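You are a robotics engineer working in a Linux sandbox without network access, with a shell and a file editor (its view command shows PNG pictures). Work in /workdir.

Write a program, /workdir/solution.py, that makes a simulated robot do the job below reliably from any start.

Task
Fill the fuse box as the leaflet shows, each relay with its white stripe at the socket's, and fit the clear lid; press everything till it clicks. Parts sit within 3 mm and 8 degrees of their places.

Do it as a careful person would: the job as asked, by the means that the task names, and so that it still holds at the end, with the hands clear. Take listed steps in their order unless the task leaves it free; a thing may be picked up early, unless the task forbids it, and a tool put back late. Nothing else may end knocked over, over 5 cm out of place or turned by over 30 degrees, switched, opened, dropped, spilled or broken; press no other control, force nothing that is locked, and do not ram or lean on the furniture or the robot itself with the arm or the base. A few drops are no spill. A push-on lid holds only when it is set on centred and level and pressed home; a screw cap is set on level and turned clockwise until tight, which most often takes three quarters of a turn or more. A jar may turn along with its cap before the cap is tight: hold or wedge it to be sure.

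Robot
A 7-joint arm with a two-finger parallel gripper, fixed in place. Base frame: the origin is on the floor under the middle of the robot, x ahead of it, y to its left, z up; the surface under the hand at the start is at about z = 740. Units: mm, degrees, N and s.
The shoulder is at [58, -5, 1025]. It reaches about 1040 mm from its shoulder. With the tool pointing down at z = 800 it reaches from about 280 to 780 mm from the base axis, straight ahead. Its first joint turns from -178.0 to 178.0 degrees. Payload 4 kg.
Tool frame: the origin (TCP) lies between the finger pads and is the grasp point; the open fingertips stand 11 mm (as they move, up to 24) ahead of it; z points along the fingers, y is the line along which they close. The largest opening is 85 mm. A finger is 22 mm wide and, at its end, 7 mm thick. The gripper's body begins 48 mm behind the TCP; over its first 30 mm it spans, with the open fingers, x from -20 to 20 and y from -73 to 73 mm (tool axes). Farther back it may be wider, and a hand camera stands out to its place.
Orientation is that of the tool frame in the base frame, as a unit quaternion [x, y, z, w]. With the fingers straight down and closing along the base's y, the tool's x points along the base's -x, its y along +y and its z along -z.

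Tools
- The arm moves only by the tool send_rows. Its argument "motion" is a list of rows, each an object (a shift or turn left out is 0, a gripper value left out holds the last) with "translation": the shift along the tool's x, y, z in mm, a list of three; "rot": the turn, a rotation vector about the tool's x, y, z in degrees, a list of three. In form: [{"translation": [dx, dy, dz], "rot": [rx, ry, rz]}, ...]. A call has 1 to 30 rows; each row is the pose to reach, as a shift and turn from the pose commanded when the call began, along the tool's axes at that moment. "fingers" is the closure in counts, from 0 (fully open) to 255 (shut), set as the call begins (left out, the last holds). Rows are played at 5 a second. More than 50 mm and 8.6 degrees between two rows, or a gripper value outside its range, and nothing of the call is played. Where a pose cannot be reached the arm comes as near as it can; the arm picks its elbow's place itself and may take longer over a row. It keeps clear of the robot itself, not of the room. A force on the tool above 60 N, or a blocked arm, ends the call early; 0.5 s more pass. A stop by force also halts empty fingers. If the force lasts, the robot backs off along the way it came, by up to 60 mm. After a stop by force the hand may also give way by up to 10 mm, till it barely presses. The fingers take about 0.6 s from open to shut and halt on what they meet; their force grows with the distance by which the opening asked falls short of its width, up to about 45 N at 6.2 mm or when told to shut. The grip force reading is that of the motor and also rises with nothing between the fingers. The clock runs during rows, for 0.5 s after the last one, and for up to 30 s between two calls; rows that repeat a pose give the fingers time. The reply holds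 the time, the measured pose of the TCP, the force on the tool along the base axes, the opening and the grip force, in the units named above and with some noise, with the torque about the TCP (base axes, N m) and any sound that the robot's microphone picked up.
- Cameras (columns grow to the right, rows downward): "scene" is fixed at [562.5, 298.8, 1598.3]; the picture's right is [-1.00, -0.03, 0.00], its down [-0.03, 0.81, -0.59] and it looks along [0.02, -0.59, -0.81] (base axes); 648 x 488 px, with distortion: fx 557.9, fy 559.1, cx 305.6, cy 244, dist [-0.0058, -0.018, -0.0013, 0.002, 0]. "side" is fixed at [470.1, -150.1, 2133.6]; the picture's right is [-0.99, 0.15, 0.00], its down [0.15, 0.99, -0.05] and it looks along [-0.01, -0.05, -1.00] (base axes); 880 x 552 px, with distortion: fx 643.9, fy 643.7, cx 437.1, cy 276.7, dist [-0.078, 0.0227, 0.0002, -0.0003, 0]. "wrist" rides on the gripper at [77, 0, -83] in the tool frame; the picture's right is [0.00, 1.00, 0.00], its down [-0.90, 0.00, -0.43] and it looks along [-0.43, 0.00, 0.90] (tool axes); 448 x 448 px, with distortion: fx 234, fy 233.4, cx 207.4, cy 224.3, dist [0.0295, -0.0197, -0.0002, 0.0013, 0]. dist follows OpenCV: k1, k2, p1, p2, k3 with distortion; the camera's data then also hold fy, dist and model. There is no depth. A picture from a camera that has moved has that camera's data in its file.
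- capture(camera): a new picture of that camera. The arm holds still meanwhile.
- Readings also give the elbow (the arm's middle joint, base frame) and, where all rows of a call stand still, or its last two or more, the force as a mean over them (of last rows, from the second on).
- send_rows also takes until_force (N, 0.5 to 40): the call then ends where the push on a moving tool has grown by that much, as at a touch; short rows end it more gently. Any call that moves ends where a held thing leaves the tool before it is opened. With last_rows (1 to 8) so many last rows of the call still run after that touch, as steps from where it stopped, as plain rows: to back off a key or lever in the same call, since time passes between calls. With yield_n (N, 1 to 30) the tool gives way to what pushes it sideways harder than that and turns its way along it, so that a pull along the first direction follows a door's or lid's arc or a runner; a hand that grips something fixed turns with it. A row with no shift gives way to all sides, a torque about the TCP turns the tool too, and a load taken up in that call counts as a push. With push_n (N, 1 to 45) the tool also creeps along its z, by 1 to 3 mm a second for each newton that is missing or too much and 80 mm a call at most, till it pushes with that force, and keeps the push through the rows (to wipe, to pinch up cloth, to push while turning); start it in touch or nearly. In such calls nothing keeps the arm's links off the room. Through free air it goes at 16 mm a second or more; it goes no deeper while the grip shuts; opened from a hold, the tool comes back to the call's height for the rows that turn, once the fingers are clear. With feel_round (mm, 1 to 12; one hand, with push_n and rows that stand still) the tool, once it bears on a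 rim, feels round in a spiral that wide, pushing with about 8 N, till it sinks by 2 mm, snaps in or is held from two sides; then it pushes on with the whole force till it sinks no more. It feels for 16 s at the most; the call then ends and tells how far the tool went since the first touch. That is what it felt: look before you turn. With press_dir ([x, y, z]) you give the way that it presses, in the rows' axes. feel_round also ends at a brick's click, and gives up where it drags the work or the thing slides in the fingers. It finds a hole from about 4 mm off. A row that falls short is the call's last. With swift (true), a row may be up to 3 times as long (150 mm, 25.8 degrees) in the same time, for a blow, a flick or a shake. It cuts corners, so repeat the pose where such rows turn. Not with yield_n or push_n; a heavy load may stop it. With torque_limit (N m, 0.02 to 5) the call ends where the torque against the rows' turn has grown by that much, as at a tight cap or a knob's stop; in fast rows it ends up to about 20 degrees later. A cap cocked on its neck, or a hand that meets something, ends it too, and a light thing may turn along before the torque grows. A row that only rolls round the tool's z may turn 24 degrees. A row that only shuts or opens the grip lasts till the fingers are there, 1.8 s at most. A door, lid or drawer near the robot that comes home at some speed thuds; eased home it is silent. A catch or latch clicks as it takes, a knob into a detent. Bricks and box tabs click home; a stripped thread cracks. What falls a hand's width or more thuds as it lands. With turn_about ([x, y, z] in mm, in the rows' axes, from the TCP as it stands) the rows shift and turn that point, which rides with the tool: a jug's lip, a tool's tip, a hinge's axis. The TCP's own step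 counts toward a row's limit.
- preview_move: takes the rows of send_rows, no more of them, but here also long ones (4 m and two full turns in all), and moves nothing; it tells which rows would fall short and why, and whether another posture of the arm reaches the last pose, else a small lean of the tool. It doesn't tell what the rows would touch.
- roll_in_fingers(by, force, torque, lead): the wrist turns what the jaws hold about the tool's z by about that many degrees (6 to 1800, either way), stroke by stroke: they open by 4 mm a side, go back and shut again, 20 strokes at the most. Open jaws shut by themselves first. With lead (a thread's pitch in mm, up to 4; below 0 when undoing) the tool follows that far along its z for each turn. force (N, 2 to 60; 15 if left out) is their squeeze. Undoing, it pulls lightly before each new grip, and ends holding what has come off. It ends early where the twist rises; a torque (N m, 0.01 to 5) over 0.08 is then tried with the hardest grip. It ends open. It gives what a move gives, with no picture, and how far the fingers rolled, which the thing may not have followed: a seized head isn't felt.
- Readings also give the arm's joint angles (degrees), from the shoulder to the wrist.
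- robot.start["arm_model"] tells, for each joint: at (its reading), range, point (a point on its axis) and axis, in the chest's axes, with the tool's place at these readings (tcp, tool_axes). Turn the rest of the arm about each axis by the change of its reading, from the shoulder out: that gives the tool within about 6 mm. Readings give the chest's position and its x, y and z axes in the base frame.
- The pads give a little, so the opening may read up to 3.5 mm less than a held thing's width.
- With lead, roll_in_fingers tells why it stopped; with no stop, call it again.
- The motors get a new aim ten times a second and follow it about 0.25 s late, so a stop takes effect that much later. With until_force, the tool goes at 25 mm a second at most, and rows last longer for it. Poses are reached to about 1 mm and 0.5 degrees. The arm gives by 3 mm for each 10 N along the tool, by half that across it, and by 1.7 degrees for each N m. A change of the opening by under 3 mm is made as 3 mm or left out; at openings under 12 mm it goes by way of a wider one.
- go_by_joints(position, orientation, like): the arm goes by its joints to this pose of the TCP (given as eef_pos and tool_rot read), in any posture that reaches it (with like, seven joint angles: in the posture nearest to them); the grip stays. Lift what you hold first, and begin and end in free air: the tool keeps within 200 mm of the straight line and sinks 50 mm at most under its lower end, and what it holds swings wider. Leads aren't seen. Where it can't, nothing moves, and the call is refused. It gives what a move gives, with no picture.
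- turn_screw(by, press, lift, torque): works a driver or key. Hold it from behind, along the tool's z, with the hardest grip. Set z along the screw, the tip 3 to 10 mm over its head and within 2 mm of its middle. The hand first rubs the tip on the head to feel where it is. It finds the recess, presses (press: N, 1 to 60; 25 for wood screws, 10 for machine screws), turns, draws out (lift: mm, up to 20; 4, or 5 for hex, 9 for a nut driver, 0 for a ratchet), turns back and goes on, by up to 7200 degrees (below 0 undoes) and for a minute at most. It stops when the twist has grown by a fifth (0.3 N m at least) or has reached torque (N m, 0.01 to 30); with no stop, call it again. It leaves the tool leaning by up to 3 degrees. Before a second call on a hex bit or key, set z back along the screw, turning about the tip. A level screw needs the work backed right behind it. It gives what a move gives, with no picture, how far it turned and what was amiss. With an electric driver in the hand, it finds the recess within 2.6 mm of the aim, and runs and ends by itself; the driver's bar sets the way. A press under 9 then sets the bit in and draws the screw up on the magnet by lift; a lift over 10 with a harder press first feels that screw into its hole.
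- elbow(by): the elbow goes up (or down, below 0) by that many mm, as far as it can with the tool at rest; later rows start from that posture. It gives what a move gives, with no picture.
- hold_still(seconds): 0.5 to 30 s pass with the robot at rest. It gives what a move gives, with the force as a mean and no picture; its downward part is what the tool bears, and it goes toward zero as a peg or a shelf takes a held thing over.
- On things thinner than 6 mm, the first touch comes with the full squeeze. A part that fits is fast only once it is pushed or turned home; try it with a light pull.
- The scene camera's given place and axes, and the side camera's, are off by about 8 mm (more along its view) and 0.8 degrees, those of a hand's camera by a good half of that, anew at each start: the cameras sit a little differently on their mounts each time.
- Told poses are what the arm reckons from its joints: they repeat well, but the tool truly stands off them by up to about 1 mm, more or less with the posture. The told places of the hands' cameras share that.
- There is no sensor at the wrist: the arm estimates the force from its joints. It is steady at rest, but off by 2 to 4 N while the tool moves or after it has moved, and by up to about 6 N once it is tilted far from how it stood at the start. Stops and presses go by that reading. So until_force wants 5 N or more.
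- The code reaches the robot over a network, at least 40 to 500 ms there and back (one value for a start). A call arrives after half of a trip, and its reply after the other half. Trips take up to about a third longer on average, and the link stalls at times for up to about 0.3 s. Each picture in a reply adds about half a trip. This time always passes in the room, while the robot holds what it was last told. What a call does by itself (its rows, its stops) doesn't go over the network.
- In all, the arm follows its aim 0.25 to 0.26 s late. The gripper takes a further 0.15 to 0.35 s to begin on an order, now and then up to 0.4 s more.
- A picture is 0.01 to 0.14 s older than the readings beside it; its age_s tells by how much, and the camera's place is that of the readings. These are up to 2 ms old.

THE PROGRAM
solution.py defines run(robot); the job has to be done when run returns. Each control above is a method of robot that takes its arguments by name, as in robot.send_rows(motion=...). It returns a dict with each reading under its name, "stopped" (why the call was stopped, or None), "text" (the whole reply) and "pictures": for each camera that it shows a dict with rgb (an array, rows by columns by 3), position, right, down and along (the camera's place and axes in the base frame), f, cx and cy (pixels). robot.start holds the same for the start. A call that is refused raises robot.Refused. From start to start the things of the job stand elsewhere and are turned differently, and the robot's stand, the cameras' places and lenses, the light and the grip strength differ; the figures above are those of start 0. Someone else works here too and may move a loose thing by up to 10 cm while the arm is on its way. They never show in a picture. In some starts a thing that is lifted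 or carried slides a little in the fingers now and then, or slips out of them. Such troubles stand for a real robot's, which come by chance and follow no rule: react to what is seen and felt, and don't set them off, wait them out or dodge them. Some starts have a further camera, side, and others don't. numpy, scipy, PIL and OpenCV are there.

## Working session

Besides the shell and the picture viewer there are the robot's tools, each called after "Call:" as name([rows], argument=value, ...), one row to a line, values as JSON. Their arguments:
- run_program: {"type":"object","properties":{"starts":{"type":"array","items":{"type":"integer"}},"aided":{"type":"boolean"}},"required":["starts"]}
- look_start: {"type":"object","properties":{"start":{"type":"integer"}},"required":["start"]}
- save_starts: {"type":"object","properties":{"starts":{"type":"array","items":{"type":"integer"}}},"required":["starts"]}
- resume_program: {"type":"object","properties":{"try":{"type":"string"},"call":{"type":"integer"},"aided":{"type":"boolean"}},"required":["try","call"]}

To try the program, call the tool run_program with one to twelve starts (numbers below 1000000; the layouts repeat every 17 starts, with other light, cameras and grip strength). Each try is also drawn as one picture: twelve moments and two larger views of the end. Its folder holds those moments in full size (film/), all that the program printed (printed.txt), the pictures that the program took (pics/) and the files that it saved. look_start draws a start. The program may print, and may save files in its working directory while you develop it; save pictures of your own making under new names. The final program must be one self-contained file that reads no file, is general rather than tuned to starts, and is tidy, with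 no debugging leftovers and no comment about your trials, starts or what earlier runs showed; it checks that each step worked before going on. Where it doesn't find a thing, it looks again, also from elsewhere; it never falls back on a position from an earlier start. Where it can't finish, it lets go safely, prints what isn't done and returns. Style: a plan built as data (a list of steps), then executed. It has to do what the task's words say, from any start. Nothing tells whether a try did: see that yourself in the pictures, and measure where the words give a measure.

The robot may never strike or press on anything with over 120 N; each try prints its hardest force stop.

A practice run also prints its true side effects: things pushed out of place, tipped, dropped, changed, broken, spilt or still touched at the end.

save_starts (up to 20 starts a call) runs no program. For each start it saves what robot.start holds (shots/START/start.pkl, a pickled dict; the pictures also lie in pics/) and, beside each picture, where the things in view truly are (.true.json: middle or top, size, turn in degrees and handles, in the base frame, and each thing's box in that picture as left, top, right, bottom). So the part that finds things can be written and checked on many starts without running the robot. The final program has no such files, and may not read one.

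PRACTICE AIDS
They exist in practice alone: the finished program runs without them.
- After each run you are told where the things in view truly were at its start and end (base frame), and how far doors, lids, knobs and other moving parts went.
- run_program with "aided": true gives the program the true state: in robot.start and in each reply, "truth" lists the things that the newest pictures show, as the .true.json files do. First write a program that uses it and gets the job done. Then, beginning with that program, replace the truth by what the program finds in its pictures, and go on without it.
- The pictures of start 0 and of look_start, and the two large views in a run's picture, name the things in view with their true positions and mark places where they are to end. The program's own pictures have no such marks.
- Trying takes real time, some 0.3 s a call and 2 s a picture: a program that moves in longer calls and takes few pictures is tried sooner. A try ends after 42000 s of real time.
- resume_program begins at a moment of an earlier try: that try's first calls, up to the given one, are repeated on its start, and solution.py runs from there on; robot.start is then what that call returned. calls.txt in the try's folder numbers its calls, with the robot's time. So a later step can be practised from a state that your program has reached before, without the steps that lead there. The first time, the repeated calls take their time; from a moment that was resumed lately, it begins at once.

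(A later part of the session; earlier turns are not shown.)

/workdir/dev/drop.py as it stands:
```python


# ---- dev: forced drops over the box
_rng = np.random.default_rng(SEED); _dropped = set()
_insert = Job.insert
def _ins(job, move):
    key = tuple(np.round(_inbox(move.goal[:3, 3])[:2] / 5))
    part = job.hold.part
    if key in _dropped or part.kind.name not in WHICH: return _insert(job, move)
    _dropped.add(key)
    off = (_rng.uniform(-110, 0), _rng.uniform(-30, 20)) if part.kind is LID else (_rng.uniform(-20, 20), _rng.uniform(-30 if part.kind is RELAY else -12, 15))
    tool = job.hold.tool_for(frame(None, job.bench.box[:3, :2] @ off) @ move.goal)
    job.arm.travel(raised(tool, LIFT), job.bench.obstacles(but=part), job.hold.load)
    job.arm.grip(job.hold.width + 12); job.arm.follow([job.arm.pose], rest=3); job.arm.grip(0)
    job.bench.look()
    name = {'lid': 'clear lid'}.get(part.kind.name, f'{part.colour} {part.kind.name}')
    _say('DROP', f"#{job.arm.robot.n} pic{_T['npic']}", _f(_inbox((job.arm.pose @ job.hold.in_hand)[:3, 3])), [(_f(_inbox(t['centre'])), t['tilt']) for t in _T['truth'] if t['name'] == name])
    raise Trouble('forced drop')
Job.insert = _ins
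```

```bash
cd /workdir; cat src/e_bench.py
```

```text
# ---------------------------------------------------------------- looking over the bench

def box_guesses(view, level, robot_place):
    """Where the picture shows a dark oblong like the box on lighter, warmer ground: (merit, frame), best first."""
    cell = 4.0
    xs, ys = np.meshgrid(np.arange(-300, 1000, cell), np.arange(-950, 950, cell))
    points = np.dstack([xs, ys, np.full_like(xs, level + 20)])
    logs = np.log(sample(cv2.GaussianBlur(view.rgb, (0, 0), 1.0), view.project(points)) + 20)
    light = 2 * logs[..., 0] - logs[..., 2]
    shown = view.shows(points).astype(np.float32)
    around = np.dstack(np.meshgrid(*[np.arange(-45, 46) * cell] * 2))

    def statistics(region):
        kernel = (region / region.sum()).astype(np.float32)
        share, first, second = (cv2.filter2D(shown * light ** k, -1, kernel, borderType=cv2.BORDER_CONSTANT)
                                for k in range(3))
        mean = first / np.maximum(share, 0.01)
        return share, mean, np.sqrt(np.maximum(second / np.maximum(share, 0.01) - mean ** 2, 0))

    merit, yaws = np.zeros_like(xs), np.zeros_like(xs)
    for yaw in range(0, 180, 5):
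        sizes = np.abs(around @ turn(Z, yaw)[:2, :2])
        inner = statistics((sizes < (98, 60)).all(-1))
        ring = statistics((sizes < (135, 97)).all(-1) & ~(sizes < (108, 70)).all(-1))
        score = (ring[1] - inner[1] - ring[2] - 0.5 * inner[2]) * ramp(np.minimum(inner[0], ring[0]), 0.5, 0.9)
        merit, yaws = np.maximum(merit, score), np.where(score > merit, yaw, yaws)
    guesses = []
    while len(guesses) < 2 and merit.max() > 0.15:
        best = np.unravel_index(merit.argmax(), merit.shape)
        box = frame(None, (xs[best], ys[best], level)) @ turn(Z, yaws[best])
        guesses.append((merit[best], box if apply(inverse(box), robot_place)[1] < 0 else box @ turn(Z, 180)))
        merit[np.hypot(xs - xs[best], ys - ys[best]) < 150] = 0
    return guesses


def largest_patch(views, colour, box):
    """The largest patch of that paint within the work area, as (area, place, view, pixel mask), or None."""
    best = None
    for view in views:
        count, labels, stats, centres = cv2.connectedComponentsWithStats(
            (view.paint(colour) * view.clear > 0.5).astype(np.uint8))
        if count < 2:
            continue
        places = view.on_level(centres[1:], box[2, 3] + 10)
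        rays = places - view.eye
        areas = stats[1:, cv2.CC_STAT_AREA] * (rays @ view.pose[:3, 2]) ** 3 / np.linalg.norm(rays, axis=1)
        local = apply(inverse(box), places)[:, :2]
        inside = ((local > WORK_AREA[0]) & (local < WORK_AREA[1])).all(1) & (np.hypot(*rays.T[:2]) < -1.5 * rays[:, 2])
        areas *= inside / view.focal.prod()
        index = areas.argmax()
        if areas[index] > (best[0] if best else 90):
            best = areas[index], places[index], view, labels == index + 1
    return best


def camera_stances():
    """Camera attitudes about a point at the origin, each with the direction from the point to the camera."""
    attitudes, directions = [], []
    for azimuth, elevation in itertools.product(range(0, 360, 20), (50, 64, 80)):
        aim = turn(Z, azimuth) @ turn(Y, -90 - elevation)
        for roll, pitch, pan in itertools.product(range(0, 360, 30), (0, -18), (-18, 0, 18)):
            attitudes.append(aim @ turn(Z, roll) @ turn(X, pitch) @ turn(Y, pan))
            directions.append(-aim[:3, 2])
    return np.array(attitudes), np.array(directions)


class Bench:
    """What the cameras tell: where the box and the parts are, and what the hand must keep clear of."""

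    # A look: x and y of the aim in the box's frame, the hand's spin and tilt, and the camera's distance.
    FIRST_LOOK = (0, 0, 0, 35, 430)
    BOX_LOOKS = [(0, 0, 0, 25, 200), (0, -20, -80, 0, 200), (0, -10, -50, 25, 200),
                 (0, -10, 50, 25, 200), (0, -20, 80, 0, 200)]
    GLANCES = [(0, 25), (-70, 5), (70, 5)]
    SURVEYS = [[(x, y, 0, 25, 270) for y, way in ((-190, 1), (-20, -1)) for x in range(-340, 341, 170)[::way]],
               [(x, y, spin, 15, 230) for y, way, spin in ((-230, 1, 40), (-90, -1, -40), (50, 1, 0))
                for x in range(-420, 421, 140)[::way]]]

    def __init__(self, robot, arm):
        self.robot, self.arm = robot, arm
        self.stances = camera_stances()
        self.mount, self.camera_offsets, self.board_tint = CAMERA, [], None
        self.box, self.parts, self.clutter, self.surveyed = None, [], Solids(), False

    def obstacles(self, but=None):
        if self.box is None:
            return Solids.spans((-1500, 1500, -1500, 1500, 0, TABLE_LEVEL + 270))
        fixed = GROUND + LEAFLET + FENCE + BOX.solids
        if not self.surveyed:
            fixed += Solids.spans((-900, 900, -450, 400, 0, 70))
        others = [part for part in self.parts if part is not but]
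        return (fixed.at(self.box) + self.clutter + solids_of(part for part in others if part.fitted)
                + solids_of(part for part in others if not part.fitted).grown(0.7))

    def look(self, pose=None):
        """A picture from the wrist, with the hand masked out; if a pose is given, from there."""
        if pose is not None:
            self.arm.travel(pose, self.obstacles())
        view = View(self.robot.capture(camera="wrist")["pictures"]["wrist"], self.board_tint)
        self.camera_offsets.append(view.eye - (self.arm.pose @ CAMERA)[:3, 3])
        tool = frame(None, -np.median(self.camera_offsets, 0)) @ view.pose @ inverse(CAMERA)
        view.pose = tool @ self.mount
        view.cover((fingertips(self.arm.opening).grown(0.5) + knuckles(self.arm.opening) + PALM).at(tool))
        return view

    def overlook(self, box, looks):
        """The pictures from those of the looks that the arm can take."""
        self.arm.grip(FULL_OPENING)
        views = []
        for x, y, spin, tilt, distance in looks:
            aim = frame(None, apply(box, (x, y, 30)))
            outward = heading(aim[:3, 3] - self.arm.kinematics.shoulder)
            poses = np.array([aim @ frame((turn(Z, outward + spin + 180) @ DOWN @ turn(Y, tilt + more) @ self.mount)[:3, :3])
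                              @ shift(z=-distance) @ inverse(self.mount) for more in (0, 10, -10, 20, -20, 30)])
            good = (self.arm.kinematics.ease(poses) < 5) & (hand(FULL_OPENING).gap(self.obstacles(), poses) > 15)
            if good.any():
                views.append(self.look(poses[good.argmax()]))
        return views

    # ---- the box

    def box_candidates(self):
        """Rough frames that may be the box's: from the start's pictures, then from looks around."""
        shoulder, level = self.arm.kinematics.shoulder, TABLE_LEVEL + BOARD_THICKNESS
        views = [View(picture).without(hand(FULL_OPENING).at(self.arm.pose))
                 for name, picture in self.robot.start["pictures"].items() if name != "wrist"]
        guesses = [guess for view in views + [self.look()] for guess in box_guesses(view, level, shoulder)]
        yield from (box for _, box in sorted(guesses, key=lambda guess: -guess[0])[:2])
        for azimuth in (0, -35, -70, 35, 70):
            ahead = frame(None, (*shoulder[:2], level)) @ turn(Z, azimuth) @ shift(x=580)
            for view in self.overlook(ahead, [self.FIRST_LOOK]):
                yield from (box for _, box in box_guesses(view, level, shoulder)[:1])

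    def fit_box(self, views, passes, mount_spread):
        """Corrects the box's frame and the camera's mount, and the views with it; returns the edges' support."""
        def relate(x):
            return [inverse(view.pose @ nudge(x[4:])) @ self.box @ nudge((*x[:3], 0, 0, x[3])) for view in views]

        x, support = fit_edges(BOX, views, relate, np.r_[10, 10, 10, 3, np.multiply((5, 5, 8, 1, 1, 1), mount_spread)],
                               passes, solids_of(part for part in self.parts if part.fitted).at(inverse(self.box)))
        self.box, self.mount = self.box @ nudge((*x[:3], 0, 0, x[3])), self.mount @ nudge(x[4:])
        for view in views:
            view.pose = view.pose @ nudge(x[4:])
        return support

    def measure_box(self, rough):
        """Looks at a rough frame from many sides; returns the pictures if it is the box, else None."""
        self.box = None
        views = self.overlook(rough, [self.FIRST_LOOK])
        near = [box for view in views for _, box in box_guesses(view, rough[2, 3], self.arm.kinematics.shoulder)
                if apart(box, rough)[0] < 130]
        if not near:
            return None
        self.box = near[0]
        views += self.overlook(self.box, [(0, -30, 0, 20, 300)])
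        around = apply(self.box, face_points(range(-100, 101, 10), (-115, -95, 85, 105), [0]))
        self.board_tint = np.median(tint(sample(views[-1].rgb, views[-1].project(around))), 0)
        for view in views:
            view.board_tint = self.board_tint
        outline = [(reach, "grey") for reach in (16, 10, 5, 3)]
        self.fit_box(views, outline, 0.01)
        views += self.overlook(self.box, self.BOX_LOOKS)
        support = self.fit_box(views, outline, 1.0) and self.fit_box(views, [(2.5, None), (2, None)], 0.5)
        return views if len(views) > 3 and support > 0.25 else None

    def find_box(self):
        """Measures the box and takes stock of the parts; returns whether the box was found."""
        self.box, self.mount = None, CAMERA
        for rough in self.box_candidates():
            views = self.measure_box(rough)
            if views:
                views += self.overlook(self.box, self.SURVEYS[0])
                self.fit_box(views, [(reach, None) for reach in (2.5, 2, 1.5, 1.5)], 0.5)
                self.discover(views)
                self.surveyed = True
                return True
            self.box, self.mount = None, CAMERA
        return False

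    # ---- the parts

    def on_box(self, place):
        x, y, z = apply(inverse(self.box), place)
        return abs(x) < 102 and abs(y) < 64 and z > 20

    def unhidden(self, views, place, colour, but=None):
        """The views that show the place, without the known things that stand before it or look alike."""
        def in_the_way(view):
            distance = np.linalg.norm(place - view.eye)
            return solids_of(part for part in self.parts if part is not but and (
                part.colour == colour or np.linalg.norm(part.place - view.eye) < distance)).grown(1.0)

        box = BOX.solids.at(self.box)
        around = place + 5 * CORNERS
        showing = []
        for view in views:
            if not box.hide(view.eye, around).all() and angle(view.eye - place, Z) < 75:
                view = view.without(in_the_way(view))
                if view.shows(around).mean() > 0.3:
                    showing.append(view)
        return sorted(showing, key=lambda view: np.linalg.norm(place - view.eye))[:4]

    def identify(self, kinds, colour, views, place):
        """The part of one of these kinds that the views show near the place, or None."""
        found = []
        ground = None if self.on_box(place) else GROUND.at(self.box)
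        if ground is None and kinds == [RELAY]:
            views = [view.lighter_than(BOX.solids[1:].at(self.box)) for view in views]
        for kind in kinds if views else ():
            part, support = locate(kind, colour, views, place, ground)
            if support > 0.22 and likeness(part, views) > 0.6 - 1.2 * support:
                found.append((coverage(kind, colour, views, part.pose)[0][0], part))
        return max(found, key=lambda entry: entry[0])[1] if found else None

    def discover(self, views):
        """Forgets loose parts that the views show to be gone, and takes in what they show that is not known."""
        for part in [part for part in self.parts if not part.fitted]:
            showing = self.unhidden(views, part.place, part.colour, part)
            if len(showing) > 1 and not any(borne_out(part, view) for view in showing):
                self.parts.remove(part)
        known = solids_of(self.parts).grown(4) + self.clutter + LEAFLET.at(self.box)
        unknown = [view.without(known) for view in views]
        for colour, kinds in KINDS.items():
            if colour == "grey":
                unknown = [view.without(BOX.solids.grown(3).at(self.box)) for view in unknown]
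            while patch := largest_patch(unknown, colour, self.box):
                area, place, source, mask = patch
                source.clear[mask] = 0
                fitting = [kind for kind in kinds if 0.2 < area / (4 * kind.half[0] * kind.half[2]) < 4.5]
                part = self.identify(fitting, colour, self.unhidden(views, place, colour), place)
                if part:
                    self.parts.append(part)
                    blot = part.solids.grown(4)
                elif area > 4000 and colour != "grey":
                    blot = self.add_clutter(source, mask)
                else:
                    blot = Solids([frame(None, place)], [(8, 8, 8)])
                for view in unknown:
                    view.cover(blot)

    def add_clutter(self, view, mask):
        """Takes a big patch for a foreign thing, to be kept clear of."""
        outline = np.argwhere(mask)[::7, ::-1].astype(float)
        local = apply(inverse(self.box), view.on_level(outline, self.box[2, 3] + 20))
        (x0, y0, _), (x1, y1, _) = local.min(0), local.max(0)
        solid = Solids.spans((x0, x1, y0, y1, -BOARD_THICKNESS, 110)).at(self.box)
        self.clutter += solid
        return solid

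    def survey(self, looks):
        self.discover(self.overlook(self.box, looks))

    def search_box(self, kind, colour):
        """Looks for a part of that sort that lies on the box."""
        views = self.overlook(self.box, self.BOX_LOOKS[:2] + self.BOX_LOOKS[-1:])
        body = BOX.solids[1:].at(self.box)
        stage = body + solids_of(part for part in self.parts if part.fitted)
        alike = solids_of(part for part in self.parts if colour in (part.colour, "grey")).grown(1.5)
        unknown = [view.lighter_than(body).within(stage.grown(2)).without(alike) for view in views]
        for _ in range(6):
            patch = largest_patch(unknown, colour, self.box)
            if not patch:
                return
            _, place, source, mask = patch
            source.clear[mask] = 0
            ray = place - source.eye
            place = source.eye + ray * ((stage + GROUND.at(self.box)).depths(source.eye, ray[None]).min() + 9 / ray[2])
            part = self.identify([kind], colour, self.unhidden(views, place, colour), place)
            if part:
                self.parts.append(part)
                return

    def loose(self, kind, colour):
        return [part for part in self.parts if part.kind is kind and part.colour == colour and not part.fitted]

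    def look_for(self, kind, colour, near=None):
        """Whether one more part of that sort is found: about the place, on the box, or anywhere on a closer look."""
        searches = [lambda: self.search_box(kind, colour)] + [partial(self.survey, looks) for looks in self.SURVEYS]
        if near is not None:
            x, y, _ = apply(inverse(self.box), near)
            searches.insert(0, partial(self.survey, [(x, y, spin, tilt, 220) for spin, tilt in self.GLANCES]))
        known = len(self.loose(kind, colour))
        for search_once in searches:
            search_once()
            if len(self.loose(kind, colour)) > known:
                return True
        return False

    def close_views(self, part):
        """Pictures of the part from three sides; of one that lies, two face its ends."""
        attitudes, directions = self.stances
        cameras = attitudes.copy()
        cameras[:, :3, 3] = part.place + directions * (230 if part.kind is LID else 155)
        tools = cameras @ inverse(self.mount)
        joints, strain = self.arm.kinematics.strain(tools)
        good = np.flatnonzero(strain.min(1) < 6)
        obstacles = self.obstacles(but=part)
        good = good[hand(FULL_OPENING).gap(obstacles + part.solids, tools[good], 25) > 20]
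        hidden = np.mean([(obstacles.depths(corner, directions[good]).min(1) < 230)
                          for corner in part.solids[0].grown(-2).corners()[0]], 0)
        if abs(part.pose[2, 2]) < 0.7:
            azimuths = heading(part.pose[:3, 2]) + np.array([0, 90, 180])
            azimuths[1] += 180 * (turn(Z, azimuths[1])[:3, 0] @ (part.place - self.arm.kinematics.shoulder) > 0)
        else:
            azimuths = heading(part.place - self.arm.kinematics.shoulder) + np.array([70, 180, 290])
        self.arm.grip(FULL_OPENING)
        views, unused = [], np.ones(len(good), bool)
        for azimuth in azimuths:
            wanted = (turn(Z, azimuth) @ turn(Y, -50))[:3, 0]
            cost = (0.4 * strain[good] + np.abs(joints[good] - self.arm.joints).max(-1) / 90).min(1)
            cost += np.degrees(np.arccos(np.clip(directions[good] @ wanted, -1, 1))) / 12 + 8 * hidden
            if unused.any():
                best = good[np.where(unused, cost, np.inf).argmin()]
                views.append(self.look(tools[best]))
                unused &= directions[good] @ directions[best] < 0.92
        return views

    def inspect(self, part):
        """Measures the part and its neighbours from close by."""
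        views = self.close_views(part)
        neighbours = [other for other in self.parts if other is not part and not other.fitted
                      and other.kind is not LID and np.linalg.norm(other.place - part.place) < 55]
        for thing in neighbours + [part]:
            showing = self.unhidden(views, thing.place, thing.colour, thing)
            found = self.identify([thing.kind], thing.colour, showing, thing.place) if len(showing) > 1 else None
            if found and all(borne_out(found, view) for view in showing):
                thing.pose = found.pose
            elif thing is part:
                self.parts.remove(part)
        self.discover(views)
        if part not in self.parts:
            raise Trouble("it is not where it was")

    def confirm(self, part):
        """Checks by one more picture that the part is still at its place, and refines that."""
        for view in self.unhidden([self.look()], part.place, part.colour, part):
            if not borne_out(part, view):
                raise Trouble("it is no longer seen at its place")
            part.pose = sharpen(part.kind, [view], part.pose, (0.7, 0.7, 0.3, 0.01, 0.01, 1))[0]

    def box_in(self, view):
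        """The box's frame as this picture has it, which cancels the arm's error in this posture."""
        fitted = solids_of(part for part in self.parts if part.fitted)
        box, support = sharpen(BOX, [view.without(fitted.grown(1))], self.box, (0.6, 0.6, 0.3, 0.01, 0.01, 0.1), (2, 1.5, 1.5))
        return box

    def height_over(self, part, home):
        """By a new picture, how far the part stands above that pose in the box; None if it is not seen there."""
        view = self.look()
        error = self.box_in(view.without(part.solids.grown(3))) @ inverse(self.box)
        hiders = (BOX.solids.at(self.box) + solids_of(other for other in self.parts if other.fitted)).at(error)
        fits = [sharpen(part.kind, [view], raised(error @ home, lift), (0.3, 0.3, 3, 0.3, 0.3, 0.5), (2.5, 2, 1.5),
                        hiders=hiders) for lift in (0, 4, 8)]
        pose, support = max(fits, key=lambda fit: fit[1])
        return pose[2, 3] - (error @ home)[2, 3] if support > 0.2 else None
```

```bash
cd /workdir; cat src/f_planner.py
```

```text
# ---------------------------------------------------------------- choosing grasps

LIFT = 60.0


class Grasps:
    """The ways to grip a cuboid of a part across one axis: tool poses in the part's frame, by attitude and offset."""

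    def __init__(self, span, axis, extra_cost):
        cuboid = Solids.spans(span)
        centre, half = cuboid.frames[0, :3, 3], cuboid.halves[0]
        self.width = 2 * half[axis]
        face = face_points(*[[0] if a == axis else np.arange(0.25 - half[a], half[a], 0.5) for a in range(3)])
        sides, depths = (grid.ravel() for grid in np.meshgrid(np.arange(-8, 8.1, 2), np.arange(7, 22.1, 1)))
        poses, costs = [], []
        for closing, degrees in itertools.product((np.eye(3)[axis], -np.eye(3)[axis]), range(0, 360, 5)):
            z = turn(closing, degrees)[:3, (axis + 1) % 3]
            x = np.cross(closing, z)
            tips = (face @ z).min() + depths
            area = ((np.abs(face @ x - sides[:, None]) < FINGER_HALF_WIDTH) & (face @ z < tips[:, None])).sum(1) / 4
            tools = np.tile(frame(np.column_stack([x, closing, z])), (len(sides), 1, 1))
            tools[:, :3, 3] = centre + np.outer(sides, x) + np.outer(tips - tip_depth(self.width), z)
            poses.append(tools)
            costs.append(np.where(area > 50, (1 + 150 / np.maximum(area, 1)) ** 2 + 0.02 * np.abs(sides), np.inf))
        self.poses, self.costs = np.array(poses), np.array(costs) + extra_cost

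    def tilts(self, pose):
        """For each attitude, how far the tool is off pointing down while the part has this pose."""
        return np.degrees(np.arccos(np.clip(-self.poses[:, 0, :3, 2] @ pose[2, :3], -1, 1)))


@dataclass
class Move:
    """Grip a part with the tool at grasp, in the part's frame, and take it to the goal, or to short mm above it."""
    cost: float
    grasp: np.ndarray
    width: float
    opening_before: float
    opening_after: float
    goal: np.ndarray
    short: float


def finger_costs(tools, wanted, width, obstacles, plays):
    """For each wanted tool pose, the cost of the tight room for the fingers and the opening that does best there."""
    costs = np.full((len(plays), *wanted.shape), np.inf)
    for cost, play in zip(costs, plays):
        gap = (fingertips(width + play, width) + knuckles(width + play).grown(2)).gap(obstacles, tools[wanted], 3)
        cost[wanted] = np.where(gap > 0.9, 0.5 * (3 - gap) ** 2 + 0.1 * (plays[0] - play), np.inf)
        wanted = wanted & (cost > 0.7)
    return costs.min(0), width + np.array(plays)[costs.argmin(0)]


class Planner:
    """Finds the next move for a part: into its socket if it can, else to where it is easier to take."""

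    UPRIGHT = [np.eye(4)]
    LYING = [turn(axis, degrees) for axis in (X, Y) for degrees in (90, -90)]

    def __init__(self, bench):
        self.bench, self.kinematics = bench, bench.arm.kinematics
        self.grasps = {kind: [Grasps(*grip) for grip in kind.grips] for kind in (FUSE, RELAY, LID)}

    def hand_costs(self, tools, opening, obstacles):
        """For each tool pose, the cost of the arm's strain and of the tight room for the rest of the hand."""
        flat = tools.reshape(-1, 4, 4)
        cost = self.kinematics.ease(flat, raised(flat, LIFT))
        reached = np.isfinite(cost)
        gap = (knuckles(opening) + HAND_BODY.grown(1.5)).gap(obstacles, flat[reached], 15)
        cost[reached] += np.where(gap > 2.5, ((15 - gap) / 7) ** 2, np.inf)
        return cost.reshape(tools.shape[:-2])

    def best_move(self, part, goals, goal_costs, most_tilt, short=0.0):
        """The best move to one of the goals, which all leave the fingers the same room; or None."""
        obstacles = self.bench.obstacles(but=part)
        around = obstacles + part.kind.solids[:-1].at(part.pose)
        moves = []
        for grasps in self.grasps[part.kind] if len(goals) else ():
            before, after = grasps.tilts(part.pose), grasps.tilts(goals[0])
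            rows = np.flatnonzero((before < 62) & (after < most_tilt))
            if not len(rows):
                continue
            poses, cost, width = grasps.poses[rows], grasps.costs[rows], grasps.width
            taking, opening_before = finger_costs(part.pose @ poses, cost < np.inf, width, around, (18, 11, 6))
            cost = cost + taking
            leaving, opening_after = finger_costs(raised(goals[0], short) @ poses, cost < np.inf, width, obstacles, (10, 4))
            cost += leaving
            best = np.arange(len(rows)), cost.argmin(1)
            cost = cost[best] + 2 * before[rows] / 62 + 2.5 * after[rows] / most_tilt
            cost += self.hand_costs(part.pose @ poses[best], width + 6, around)
            for row in np.argsort(cost)[:min(np.isfinite(cost).sum(), 30)]:
                chosen = row, best[1][row]
                total = cost[row] + goal_costs + self.hand_costs(goals @ poses[chosen], opening_after[chosen], obstacles)
                moves.append(Move(total.min(), poses[chosen], width, opening_before[chosen], opening_after[chosen],
                                  goals[total.argmin()], short))
        return cheapest(moves)

    def free_spots(self, part, attitude, shunned=Solids()):
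        """The best new poses on the board for the part in that attitude, a few for each heading; and their costs."""
        box, obstacles = self.bench.box, self.bench.obstacles(but=part)
        resting = raised(attitude, -part.kind.whole.at(attitude).corners()[..., 2].min())
        spots = np.array([[shift(x, y) @ turned for x in range(-300, 301, 25) for y in (-125, -90, -50, 0, 30, 60)]
                          for turned in (turn(Z, yaw) @ resting for yaw in range(0, 360, 30))])
        corners = np.einsum("ysij,kj->yski", spots[..., :3, :3], part.kind.whole.corners().reshape(-1, 3))
        on_board = np.abs(corners + spots[..., None, :3, 3] - BOARD.frames[0, :3, 3]) < BOARD.halves[0] - 12
        spots = box @ spots
        places = spots[..., :3, 3]
        gap = part.kind.whole.gap(obstacles[len(GROUND):] + shunned, spots, 50).reshape(spots.shape[:2])
        cost = (((50 - gap) / 20) ** 2 + np.linalg.norm(places - part.place, axis=-1) / 200
                + np.linalg.norm(places - box[:3, 3], axis=-1) / 200
                + np.maximum(np.linalg.norm((places - self.kinematics.shoulder)[..., :2], axis=-1) - 600, 0) / 30)
        for earlier in (part.pose, *part.earlier_poses):
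            alike = np.einsum("ysij,ij->ys", spots[..., :3, :3], earlier[:3, :3]) > 2.8
            cost += 10 * (alike & (np.linalg.norm(places - earlier[:3, 3], axis=-1) < 70))
        cost[(gap < 12) | ~on_board[..., :2].all((2, 3))] = np.inf
        chosen = (cost <= np.sort(cost, 1)[:, 7:8]) & np.isfinite(cost)
        spots, cost = spots[chosen], cost[chosen]
        if len(spots) and attitude[2, 2] < 0.5:
            side = np.cross(attitude[:3, :3].T @ Z, Z)
            slanted = frame(np.column_stack([np.cross(side, -Z), side, -Z])) @ turn(Y, -45) @ shift(z=-22)
            cost += np.minimum(self.hand_costs(spots @ slanted, 46, obstacles), 20)
        return spots, cost

    def into_socket(self, part, socket):
        """Where the fingers have no room to follow the part all the way, they only stand it in the socket."""
        if part.pose[2, 2] < 0.85:
            return None
        return cheapest(self.best_move(part, np.array([socket @ turn(Z, degrees)]), short, 27, short)
                        for degrees in part.kind.turns for short in part.kind.shorts)

    def aside(self, part, shunned=Solids()):
        """Stands the part up on a free spot or, if that is hard from here, lays it where it can be stood up."""
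        def best(attitudes):
            return cheapest(self.best_move(part, *self.free_spots(part, attitude, shunned), 62) for attitude in attitudes)

        standing = best(self.UPRIGHT)
        if part.kind is LID or (standing and (standing.cost < 16 or part.earlier_poses)):
            return standing
        lying = best(self.LYING)
        return lying if lying and (not standing or lying.cost < standing.cost - 6) else standing

    def neighbours(self, part):
        """The loose parts of the job that stand close to this one, nearest first; and the room that they should leave."""
        room = part.solids.grown(40)
        others = [other for other in self.bench.parts if other is not part and not other.fitted
                  and (other.kind, other.colour) != (FUSE, "grey") and other.solids.gap(room)[0] < 10]
        return sorted(others, key=lambda other: other.solids.gap(room)[0]), room

    def pressing_pose(self, part, home):
        """A pose in which the shut fingertips rest on the middle of the part's top when it is home."""
        tools = []
        for yaw, tilt in itertools.product(range(0, 360, 15), (0, 12, 24)):
            attitude = turn(Z, yaw) @ DOWN @ turn(X, tilt)
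            corners = fingertips(0).at(attitude).corners().reshape(-1, 3)
            tip = corners[corners[:, 2] < corners[:, 2].min() + 0.1].mean(0)
            tools.append(frame(attitude[:3, :3], home[:3, 3] + part.kind.top * Z - tip))
        tools = np.array(tools)
        obstacles = self.bench.obstacles(but=part)
        cost = self.hand_costs(tools, 0, obstacles) + 40 * (1 + tools[:, 2, 2]) - fingertips(0).gap(obstacles, tools, 3)
        if not np.isfinite(cost).any():
            raise Trouble("there is no way to press it")
        return tools[cost.argmin()]

    def spot_for_held(self, part, in_hand, opening):
        """A free spot for a part that is in the hand already."""
        obstacles = self.bench.obstacles(but=part)
        for attitude in self.UPRIGHT + self.LYING * (part.kind is not LID):
            spots, cost = self.free_spots(part, attitude)
            tools = spots @ inverse(in_hand)
            cost += self.hand_costs(tools, opening, obstacles)
            cost[fingertips(opening).gap(obstacles, tools, 3) < 0] = np.inf
            if np.isfinite(cost).any():
                return spots[cost.argmin()]
        raise Trouble("there is no spot to put it down")


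def cheapest(moves):
    return min((move for move in moves if move and np.isfinite(move.cost)), key=lambda move: move.cost, default=None)
```

```bash
cd /workdir; cat src/g_job.py
```

```text
# ---------------------------------------------------------------- the job

@dataclass(frozen=True)
class Step:
    """Fitting one part. The steps of one picture of the leaflet may be taken in any order."""
    picture: int
    kind: Kind
    colour: str
    socket: tuple
    title: str


PLAN = [
    Step(2, RELAY, "grey", RELAY_SOCKETS[0], "grey relay into LAMP"),
    Step(2, RELAY, "blue", RELAY_SOCKETS[1], "blue relay into FAN"),
    Step(3, RELAY, "grey", RELAY_SOCKETS[2], "grey relay into HORN"),
    Step(3, RELAY, "orange", RELAY_SOCKETS[3], "orange relay into A/C"),
    Step(4, FUSE, "yellow", FUSE_SOCKETS[0], "yellow 60 A fuse"),
    Step(4, FUSE, "red", FUSE_SOCKETS[1], "red 50 A fuse"),
    Step(4, FUSE, "green", FUSE_SOCKETS[2], "first green 40 A fuse"),
    Step(4, FUSE, "pink", FUSE_SOCKETS[3], "first pink 30 A fuse"),
    Step(5, FUSE, "green", FUSE_SOCKETS[4], "second green 40 A fuse"),
    Step(5, FUSE, "blue", FUSE_SOCKETS[5], "blue 20 A fuse"),
    Step(5, FUSE, "pink", FUSE_SOCKETS[6], "second pink 30 A fuse"),
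    Step(6, LID, "grey", (0, 0), "clear lid"),
]
ROUNDS = 2
MOVES_PER_STEP = 14
TROUBLES_PER_STEP = 7
FIRST_PUSHES = (15, 18, 22)
GRIPPED_PRESSES = (25, 35)
FINGERTIP_PRESSES = (25, 35, 43, 50, 56)


@dataclass
class Hold:
    """A part in the fingers, and its pose in the tool's frame."""
    part: Part
    in_hand: np.ndarray
    width: float

    @property
    def load(self):
        return self.part.kind.whole.at(self.in_hand)

    def tool_for(self, pose):
        return pose @ inverse(self.in_hand)


class Job:
    def __init__(self, robot):
        self.arm = Arm(robot)
        self.bench = Bench(robot, self.arm)
        self.planner = Planner(self.bench)
        self.hold = None

    def socket(self, step):
        return self.bench.box @ shift(*step.socket, step.kind.seat)

    def holding(self):
        return self.hold is not None and self.arm.opening > 8

    def rise(self):
        """Goes straight up, as far as the arm reaches, until the hand and its load are in free air."""
        moving = hand(self.arm.opening) + (self.hold.load if self.holding() else Solids())
        obstacles = self.bench.obstacles(but=self.hold and self.hold.part)
        poses = np.array([raised(self.arm.pose, lift) for lift in range(0, 101, 10)])
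        free = moving.gap(obstacles, poses) > 25
        reached = self.arm.kinematics.joints(poses)[1].max(1) > 2
        poses = poses[reached & (np.cumsum(free) <= 1)]
        if len(poses) > 1:
            self.arm.move(poses[-1])

    # ---- taking and leaving

    def pick(self, part, move):
        arm = self.arm
        tool = part.pose @ move.grasp
        arm.travel(raised(tool, LIFT), self.bench.obstacles(), then=[tool])
        arm.grip(move.opening_before)
        self.bench.confirm(part)
        tool = part.pose @ move.grasp
        arm.move(raised(tool, 30))
        arm.settle(raised(tool, 30), 0.5)
        if not arm.lower(tool, 3.0):
            arm.settle(tool, 0.5)
        elif apart(arm.pose, tool)[0] > 3:
            raise Trouble("the fingers met something")
        arm.grip(0)
        if abs(arm.opening - move.width) > 1.3:
            found = arm.opening
            arm.grip(move.opening_before)
            raise Trouble(f"the fingers closed to {found:.1f} mm, not {move.width:.0f} mm")
        miss = inverse(tool) @ arm.pose
        grasp = move.grasp @ nudge(np.r_[miss[:3, 3], rotation_vector(miss)] * (1, 0, 1, 0, 1, 0))
        self.hold = Hold(part, inverse(grasp), move.width)
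        arm.move(raised(arm.pose, LIFT))

    def carry(self, goal, height):
        """Takes the held part to that height over the goal, and looks at how it sits in the fingers there."""
        hold = self.hold
        tool = hold.tool_for(goal)
        self.arm.travel(raised(tool, LIFT), self.bench.obstacles(but=hold.part), hold.load, then=[tool])
        self.arm.move(raised(tool, height))
        view = self.bench.look()
        if not self.holding():
            raise Trouble("it slipped out of the fingers")
        tool = view.pose @ inverse(self.bench.mount)
        fits = [sharpen(hold.part.kind, [view], raised(tool @ hold.in_hand, -slide), (0.2, 0.2, 2, 0.3, 0.3, 0.1))
                for slide in (0, 2.5, 5, 8, 12)]
        pose, _ = max(fits, key=lambda fit: fit[1] - 0.01 * apart(fit[0], tool @ hold.in_hand)[0])
        hold.in_hand = inverse(tool) @ pose
        return view.without(hold.load.grown(2).at(tool))

    def release(self, opening):
        self.hold.part.pose = self.arm.pose @ self.hold.in_hand
        self.arm.grip(opening)
        self.hold = None
        self.arm.move(raised(self.arm.pose, LIFT))

    def put_down(self, goal, opening):
        self.hold.part.earlier_poses += (self.hold.part.pose,)
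        self.carry(goal, 40)
        tool = self.hold.tool_for(goal)
        self.arm.move(raised(tool, 8))
        if not self.arm.lower(raised(tool, -8), 0.8):
            raise Trouble("the board was not felt under it")
        self.release(opening)

    # ---- fitting

    def press_till_click(self, forces):
        clicks = self.arm.clicks
        for force in forces:
            self.arm.press(force)
            if self.arm.clicks > clicks:
                return

    def set_in(self, home, forces):
        """Sets the held part into its socket and presses with these forces; returns whether it went in."""
        arm, kind = self.arm, self.hold.part.kind
        tool, clicks = self.hold.tool_for(home), arm.clicks

        def sunk():
            return kind.way_in - (arm.pose[2, 3] - tool[2, 3])

        arm.settle(raised(tool, kind.hover), 0.5)
        if arm.lower(raised(tool, kind.way_in + 5), 4.0):
            return False
        arm.settle(raised(tool, kind.way_in + 5), 0.3)
        arm.lower(raised(tool, -4), 1.0)
        if sunk() < 2 and arm.clicks == clicks:
            arm.feel_for_hole()
        if arm.clicks == clicks:
            self.press_till_click(forces[:1])
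        if arm.clicks == clicks and sunk() > 2.5:
            self.press_till_click(forces[1:])
        return arm.clicks > clicks or sunk() > 2.5

    def insert(self, move):
        """Takes the held part into its socket and lets go of it there."""
        for first_push in FIRST_PUSHES:
            view = self.carry(move.goal, self.hold.part.kind.hover)
            home = self.bench.box_in(view) @ inverse(self.bench.box) @ move.goal
            if self.set_in(home, (first_push,) + (() if move.short else GRIPPED_PRESSES)):
                self.release(move.opening_after)
                return
            self.arm.move(raised(self.hold.tool_for(move.goal), LIFT))
        raise Trouble("it does not go into its socket")

    def press_with_fingertips(self, part, home):
        arm = self.arm
        tool = self.planner.pressing_pose(part, home)
        arm.grip(0)
        arm.travel(raised(tool, LIFT), self.bench.obstacles(), then=[tool])
        arm.move(raised(tool, part.kind.way_in + 6))
        if arm.lower(raised(tool, -4), 1.5):
            self.press_till_click(FINGERTIP_PRESSES)
        arm.move(raised(tool, LIFT))
        arm.grip(50)

    def finish(self, part, home, clicks_before):
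        """Makes sure that a part that stands in its socket is home."""
        height = self.bench.height_over(part, home)
        if self.arm.clicks == clicks_before or (height or 0) > 3:
            if height is None:
                raise Trouble("it is not seen in its socket")
            self.press_with_fingertips(part, home)
            height = self.bench.height_over(part, home)
            if (height or 0) > 3 or (self.arm.clicks == clicks_before and (height is None or height > 1)):
                raise Trouble("it does not click home")
        part.pose, part.fitted = home, True

    def home_under(self, part, step):
        """The part's pose at home if it stands in the step's socket already, the right way round; else None."""
        for degrees in part.kind.turns:
            home = self.socket(step) @ turn(Z, degrees)
            x, y, z = apply(inverse(home), part.place)
            if math.hypot(x, y) < 3 and z < part.kind.way_in - 2 and apart(home, part.pose)[1] < 8:
                return home
        return None

    def advance(self, step, troubles):
        """Moves a part for this step once; returns whether the step is done."""
        def urgency(part):
            distance = np.linalg.norm(part.place - self.arm.kinematics.shoulder)
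            return 1000 * self.bench.on_box(part.place) + 200 * part.pose[2, 2] - distance

        parts = sorted(self.bench.loose(step.kind, step.colour), key=urgency, reverse=True)
        part, clicks = parts[troubles // 3 % len(parts)], self.arm.clicks
        self.bench.inspect(part)
        home = self.home_under(part, step)
        if home is None or troubles % 3 == 2:
            move = self.planner.into_socket(part, self.socket(step))
            if not move:
                self.set_aside(part)
                return False
            self.pick(part, move)
            self.insert(move)
            home = move.goal
        self.finish(part, home, clicks)
        return True

    def set_aside(self, part):
        """Takes the part to a free spot or, if there is no way to grip it, one of the job's parts that stand by it."""
        move = self.planner.aside(part)
        if not move:
            neighbours, room = self.planner.neighbours(part)
            for part in neighbours:
                self.bench.inspect(part)
                if move := self.planner.aside(part, room):
                    break
            else:
                raise Trouble("there is no way to grip it")
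        self.pick(part, move)
        self.put_down(move.goal, move.opening_after)

    def let_go(self):
        """Sets the held part down on whatever is under it."""
        height = self.hold.load.at(self.arm.pose).corners()[..., 2].min() - TABLE_LEVEL
        self.arm.lower(raised(self.arm.pose, -height - 5), 2.0)
        self.release(self.hold.width + 10)

    def recover(self):
        """Gets the hand empty and into free air, and looks for what has fallen from it."""
        for attempt in range(4):
            try:
                self.rise()
                if self.holding() and attempt < 2:
                    opening = self.hold.width + 10
                    self.put_down(self.planner.spot_for_held(self.hold.part, self.hold.in_hand, opening), opening)
                elif self.holding():
                    self.let_go()
                elif self.hold:
                    fallen, self.hold = self.hold.part, None
                    self.bench.parts.remove(fallen)
                    self.bench.look_for(fallen.kind, fallen.colour, near=self.arm.pose[:3, 3])
                return
            except Trouble as trouble:
                print(f"while getting clear: {trouble}")
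        raise Trouble("the hand cannot get clear")

    def do(self, step):
        """Works at the step; returns whether it is done."""
        troubles = 0
        for _ in range(MOVES_PER_STEP):
            try:
                if not (self.bench.loose(step.kind, step.colour) or self.bench.look_for(step.kind, step.colour)):
                    print(f"{step.title}: it is nowhere to be seen")
                    break
                if self.advance(step, troubles):
                    return True
            except Trouble as trouble:
                print(f"{step.title}: {trouble}")
                self.recover()
                troubles += 1
                if troubles == TROUBLES_PER_STEP:
                    break
        return False

    def begin(self):
        for _ in range(3):
            try:
                if self.bench.find_box():
                    return
            except Trouble as trouble:
                print(f"while looking for the box: {trouble}")
                self.arm.unwind()
        raise Trouble("the fuse box is nowhere to be seen")

    def withdraw(self):
        self.arm.travel(self.arm.kinematics.aloft(self.arm.pose[:3, 3]), self.bench.obstacles())


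def run(robot):
    job = Job(robot)
    left = list(PLAN)
    try:
        job.begin()
        for _, steps in itertools.groupby(PLAN, lambda step: step.picture):
            for step in list(steps) * ROUNDS:
                if step in left and step.picture == left[0].picture and job.do(step):
                    left.remove(step)
        job.withdraw()
    except Trouble as trouble:
        print(f"stopped: {trouble}")
    print(f"not done: {', '.join(step.title for step in left)}" if left else "all parts and the lid have clicked home")
```

```bash
cd /workdir; ls runs | tail -5; ls runs/032_start27; cat dev/tr.sh dev/build.sh dev/build_drop.sh dev/state.py dev/show.py; dev/tr.sh 032_start27 "STEP blue" 90 170
```

```text
030_start26
030_start27
030_start28
031_start26
032_start27
calls.txt
film
film.png
holds.pkl
looks.pkl
pics
printed.txt
solution.py
trace.txt
#!/bin/sh
# tr.sh RUN FROM_PATTERN LINES
grep -v "   found\|fit_box\|box_in\|release (" /workdir/runs/$1*/trace.txt | sed 's/send_rows //; s/stopped in row [0-9]*: the force on the tool changed.*/touch/; s/until_force/uf/; s/  */ /g' | sed -n "/$2/,\$p" | head -${3:-40} | cut -c1-${4:-150}
#!/bin/sh
cd /workdir
if [ "$1" = final ]; then cat src/*.py > solution.py; else cat src/*.py dev/trace.py > solution.py; fi
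python -m py_compile solution.py && wc -l solution.py
cd /workdir; (cat src/*.py dev/trace.py; echo "SEED = $1; WHICH = '$2'"; cat dev/drop.py) > solution.py; python -m py_compile solution.py
from lib import *
class FakeArm: pass
def state(run, n=-1):
    d=glob.glob(f'/workdir/runs/{run}*')[0]; s=int(d.split('start')[1])
    L=pickle.load(open(d+'/looks.pkl','rb')); l=L[n] if n<0 else [x for x in L if x['n']==n][0]
    st=pickle.load(open(f'/workdir/shots/{s%17}/start.pkl','rb'))
    arm=FakeArm(); arm.kinematics=Kinematics(st)
    b=Bench.__new__(Bench); b.arm=arm; b.box=l['box']; b.clutter=Solids(); b.surveyed=True
    K={'fuse':FUSE,'relay':RELAY,'lid':LID}
    b.parts=[Part(K[k],c,p,f) for k,c,p,f,h in l['parts']]
    return b,l
def listing(b):
    for i,p in enumerate(b.parts): print(i,p,apply(inverse(b.box),p.place).round(1),f'tilt {angle(p.pose[:3,2],Z):.0f}',p.fitted)
import sys,glob,cv2,numpy as np
sys.path.insert(0,'/workdir/dev'); from vis import grid
run=glob.glob(f'/workdir/runs/{sys.argv[1]}*')[0]
fs=sorted(f for f in glob.glob(run+'/pics/*wrist.png'))
off=len(fs)-int([l for l in open(run+'/printed.txt') if l.startswith('calls')][0].split()[3])
ims=[]
for n in map(int,sys.argv[2:]):
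    im=cv2.imread(fs[n-1+off]); cv2.putText(im,str(n),(5,20),0,.7,(0,255,255),2); ims.append(im)
grid(ims,min(3,len(ims)),'/workdir/v/a.png')
[340] STEP blue relay into FAN
[348] #187 elbow {} (-127.1,-197.6,58.3) F (0.8,1.2,-0.1) op 84.8 
[355] inspect #189 pic51 blue relay (-173.5,-189.1,4.9) tilt 90 ERR (-0.1,-0.4,-0.4) tilt 90 yaw 41 14
[355] pick cost 6.7 w 28.0 op 46.0 tilt 50>40 to (-100.0,-125.0,23.5) up 1 short 0.0
[364] confirm pic52 blue relay (-172.7,-189.2,4.8) tilt 90 ERR (0.7,-0.6,-0.5) tilt 90 yaw 35
[372] #199 elbow {} (-191.0,-199.8,78.0) F (0.3,0.3,-2.7) op 28.1 
[381] carry #202 pic53 blue relay (-100.2,-125.1,57.7) tilt 0 ERR (-0.4,-0.1,-0.6) tilt 0 yaw -0 op 28.1 shift (-0.0,0.1,-0.0) 0.0
[382] #204 {'uf': 6.0} (-86.8,-125.2,39.0) F (1.2,-0.5,0.8) op 28.1 touch
[403] inspect #213 pic56 blue relay (-99.9,-125.6,17.7) tilt 0 ERR (-0.1,-0.5,-0.5) tilt 0 yaw 1 14
[403] pick cost 3.1 w 28.0 op 46.0 tilt 0>0 to (-19.0,27.0,56.3) up 1 short 0
[416] confirm pic57 blue relay (-100.1,-125.3,17.6) tilt 0 ERR (-0.2,-0.3,-0.7) tilt 0 yaw 1
[426] #226 elbow {} (-99.8,-125.7,110.6) F (0.2,1.8,0.4) op 28.1 
[434] DROP #231 pic58 (-33.3,40.0,116.3) [('(55.8,142.2,10.3)', 90)]
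[434] TROUBLE in advance forced drop
[452] SURVEY ['red fuse(150.0,5.2,11.8)', 'pink fuse(222.8,-39.9,5.5)', 'pink fuse(133.8,-171.5,0.8)', 'green fuse(310.0,-8.1,5.6)', 'green fuse(175.8,-135.8,5.8)', 'yell
[460] TROUBLE in inspect it is not where it was
[467] #249 elbow {} (12.1,-17.5,133.4) F (2.3,0.4,-0.2) op 85.1 
[478] SEARCH_BOX []
[501] SURVEY ['red fuse(150.0,5.2,11.8)', 'pink fuse(222.8,-39.9,5.5)', 'pink fuse(133.8,-171.5,0.8)', 'green fuse(310.0,-8.1,5.6)', 'green fuse(175.8,-135.8,5.8)', 'yell
[515] TROUBLE in inspect it is not where it was
[532] SEARCH_BOX []
[554] SURVEY ['red fuse(150.0,5.2,11.8)', 'pink fuse(222.8,-39.9,5.5)', 'pink fuse(133.8,-171.5,0.8)', 'green fuse(310.0,-8.1,5.6)', 'green fuse(175.8,-135.8,5.8)', 'yell
[567] TROUBLE in inspect it is not where it was
[573] #317 elbow {} (12.1,-17.1,134.3) F (1.0,0.6,-1.2) op 85.1 
[584] SEARCH_BOX []
[606] SURVEY ['red fuse(150.0,5.2,11.8)', 'pink fuse(222.8,-39.9,5.5)', 'pink fuse(133.8,-171.5,0.8)', 'green fuse(310.0,-8.1,5.6)', 'green fuse(175.8,-135.8,5.8)', 'yell
[619] TROUBLE in inspect it is not where it was
[626] #351 elbow {} (11.8,-17.6,133.8) F (1.0,-0.9,-0.7) op 85.1 
[637] SEARCH_BOX []
[659] SURVEY ['red fuse(150.0,5.2,11.8)', 'pink fuse(222.8,-39.9,5.5)', 'pink fuse(133.8,-171.5,0.8)', 'green fuse(310.0,-8.1,5.6)', 'green fuse(175.8,-135.8,5.8)', 'yell
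[672] TROUBLE in inspect it is not where it was
[688] SEARCH_BOX []
[712] SURVEY ['red fuse(150.0,5.2,11.8)', 'pink fuse(222.8,-39.9,5.5)', 'pink fuse(133.8,-171.5,0.8)', 'green fuse(310.0,-8.1,5.6)', 'green fuse(175.8,-135.8,5.8)', 'yell
[725] TROUBLE in inspect it is not where it was
[726] STEP blue relay into FAN
[731] #419 elbow {} (11.9,-17.8,133.9) F (0.9,0.0,-0.8) op 85.1 
[742] SEARCH_BOX []
[765] SURVEY ['red fuse(150.0,5.2,11.8)', 'pink fuse(222.8,-39.9,5.5)', 'pink fuse(133.8,-171.5,0.8)', 'green fuse(310.0,-8.1,5.6)', 'green fuse(175.8,-135.8,5.8)', 'yell
[776] TROUBLE in inspect it is not where it was
[783] #453 elbow {} (10.9,-17.8,133.7) F (-1.1,-0.4,-1.6) op 85.1 
[794] SEARCH_BOX []
[816] SURVEY ['red fuse(150.0,5.2,11.8)', 'pink fuse(222.8,-39.9,5.5)', 'pink fuse(133.8,-171.5,0.8)', 'green fuse(310.0,-8.1,5.6)', 'green fuse(175.8,-135.8,5.8)', 'yell
[827] TROUBLE in inspect it is not where it was
[842] SEARCH_BOX []
[865] SURVEY ['red fuse(150.0,5.2,11.8)', 'pink fuse(222.8,-39.9,5.5)', 'pink fuse(133.8,-171.5,0.8)', 'green fuse(310.0,-8.1,5.6)', 'green fuse(175.8,-135.8,5.8)', 'yell
[876] TROUBLE in inspect it is not where it was
[883] #519 elbow {} (11.6,-17.8,134.2) F (1.9,0.3,0.7) op 85.1 
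[893] SEARCH_BOX []
[915] SURVEY ['red fuse(150.0,5.2,11.8)', 'pink fuse(222.8,-39.9,5.5)', 'pink fuse(133.8,-171.5,0.8)', 'green fuse(310.0,-8.1,5.6)', 'green fuse(175.8,-135.8,5.8)', 'yell
[927] TROUBLE in inspect it is not where it was
[934] #553 elbow {} (11.2,-17.2,133.0) F (0.8,-1.8,-0.4) op 85.1 
[945] SEARCH_BOX []
[945] #557 elbow {} (-11.5,-18.8,133.8) F (1.7,-1.4,0.0) op 85.1 
[969] SURVEY ['red fuse(150.0,5.2,11.8)', 'pink fuse(222.8,-39.9,5.5)', 'pink fuse(133.8,-171.5,0.8)', 'green fuse(310.0,-8.1,5.6)', 'green fuse(175.8,-135.8,5.8)', 'yell
[981] TROUBLE in inspect it is not where it was
[987] #588 elbow {} (11.4,-18.1,134.1) F (2.5,-1.7,-0.9) op 85.1 
[998] SEARCH_BOX []
[1022] SURVEY ['red fuse(150.0,5.2,11.8)', 'pink fuse(222.8,-39.9,5.5)', 'pink fuse(133.8,-171.5,0.8)', 'green fuse(310.0,-8.1,5.6)', 'green fuse(175.8,-135.8,5.8)', 'yel
[1033] TROUBLE in inspect it is not where it was
[1048] SEARCH_BOX []
[1071] SURVEY ['red fuse(150.0,5.2,11.8)', 'pink fuse(222.8,-39.9,5.5)', 'pink fuse(133.8,-171.5,0.8)', 'green fuse(310.0,-8.1,5.6)', 'green fuse(175.8,-135.8,5.8)', 'yel
[1085] TROUBLE in inspect it is not where it was
```

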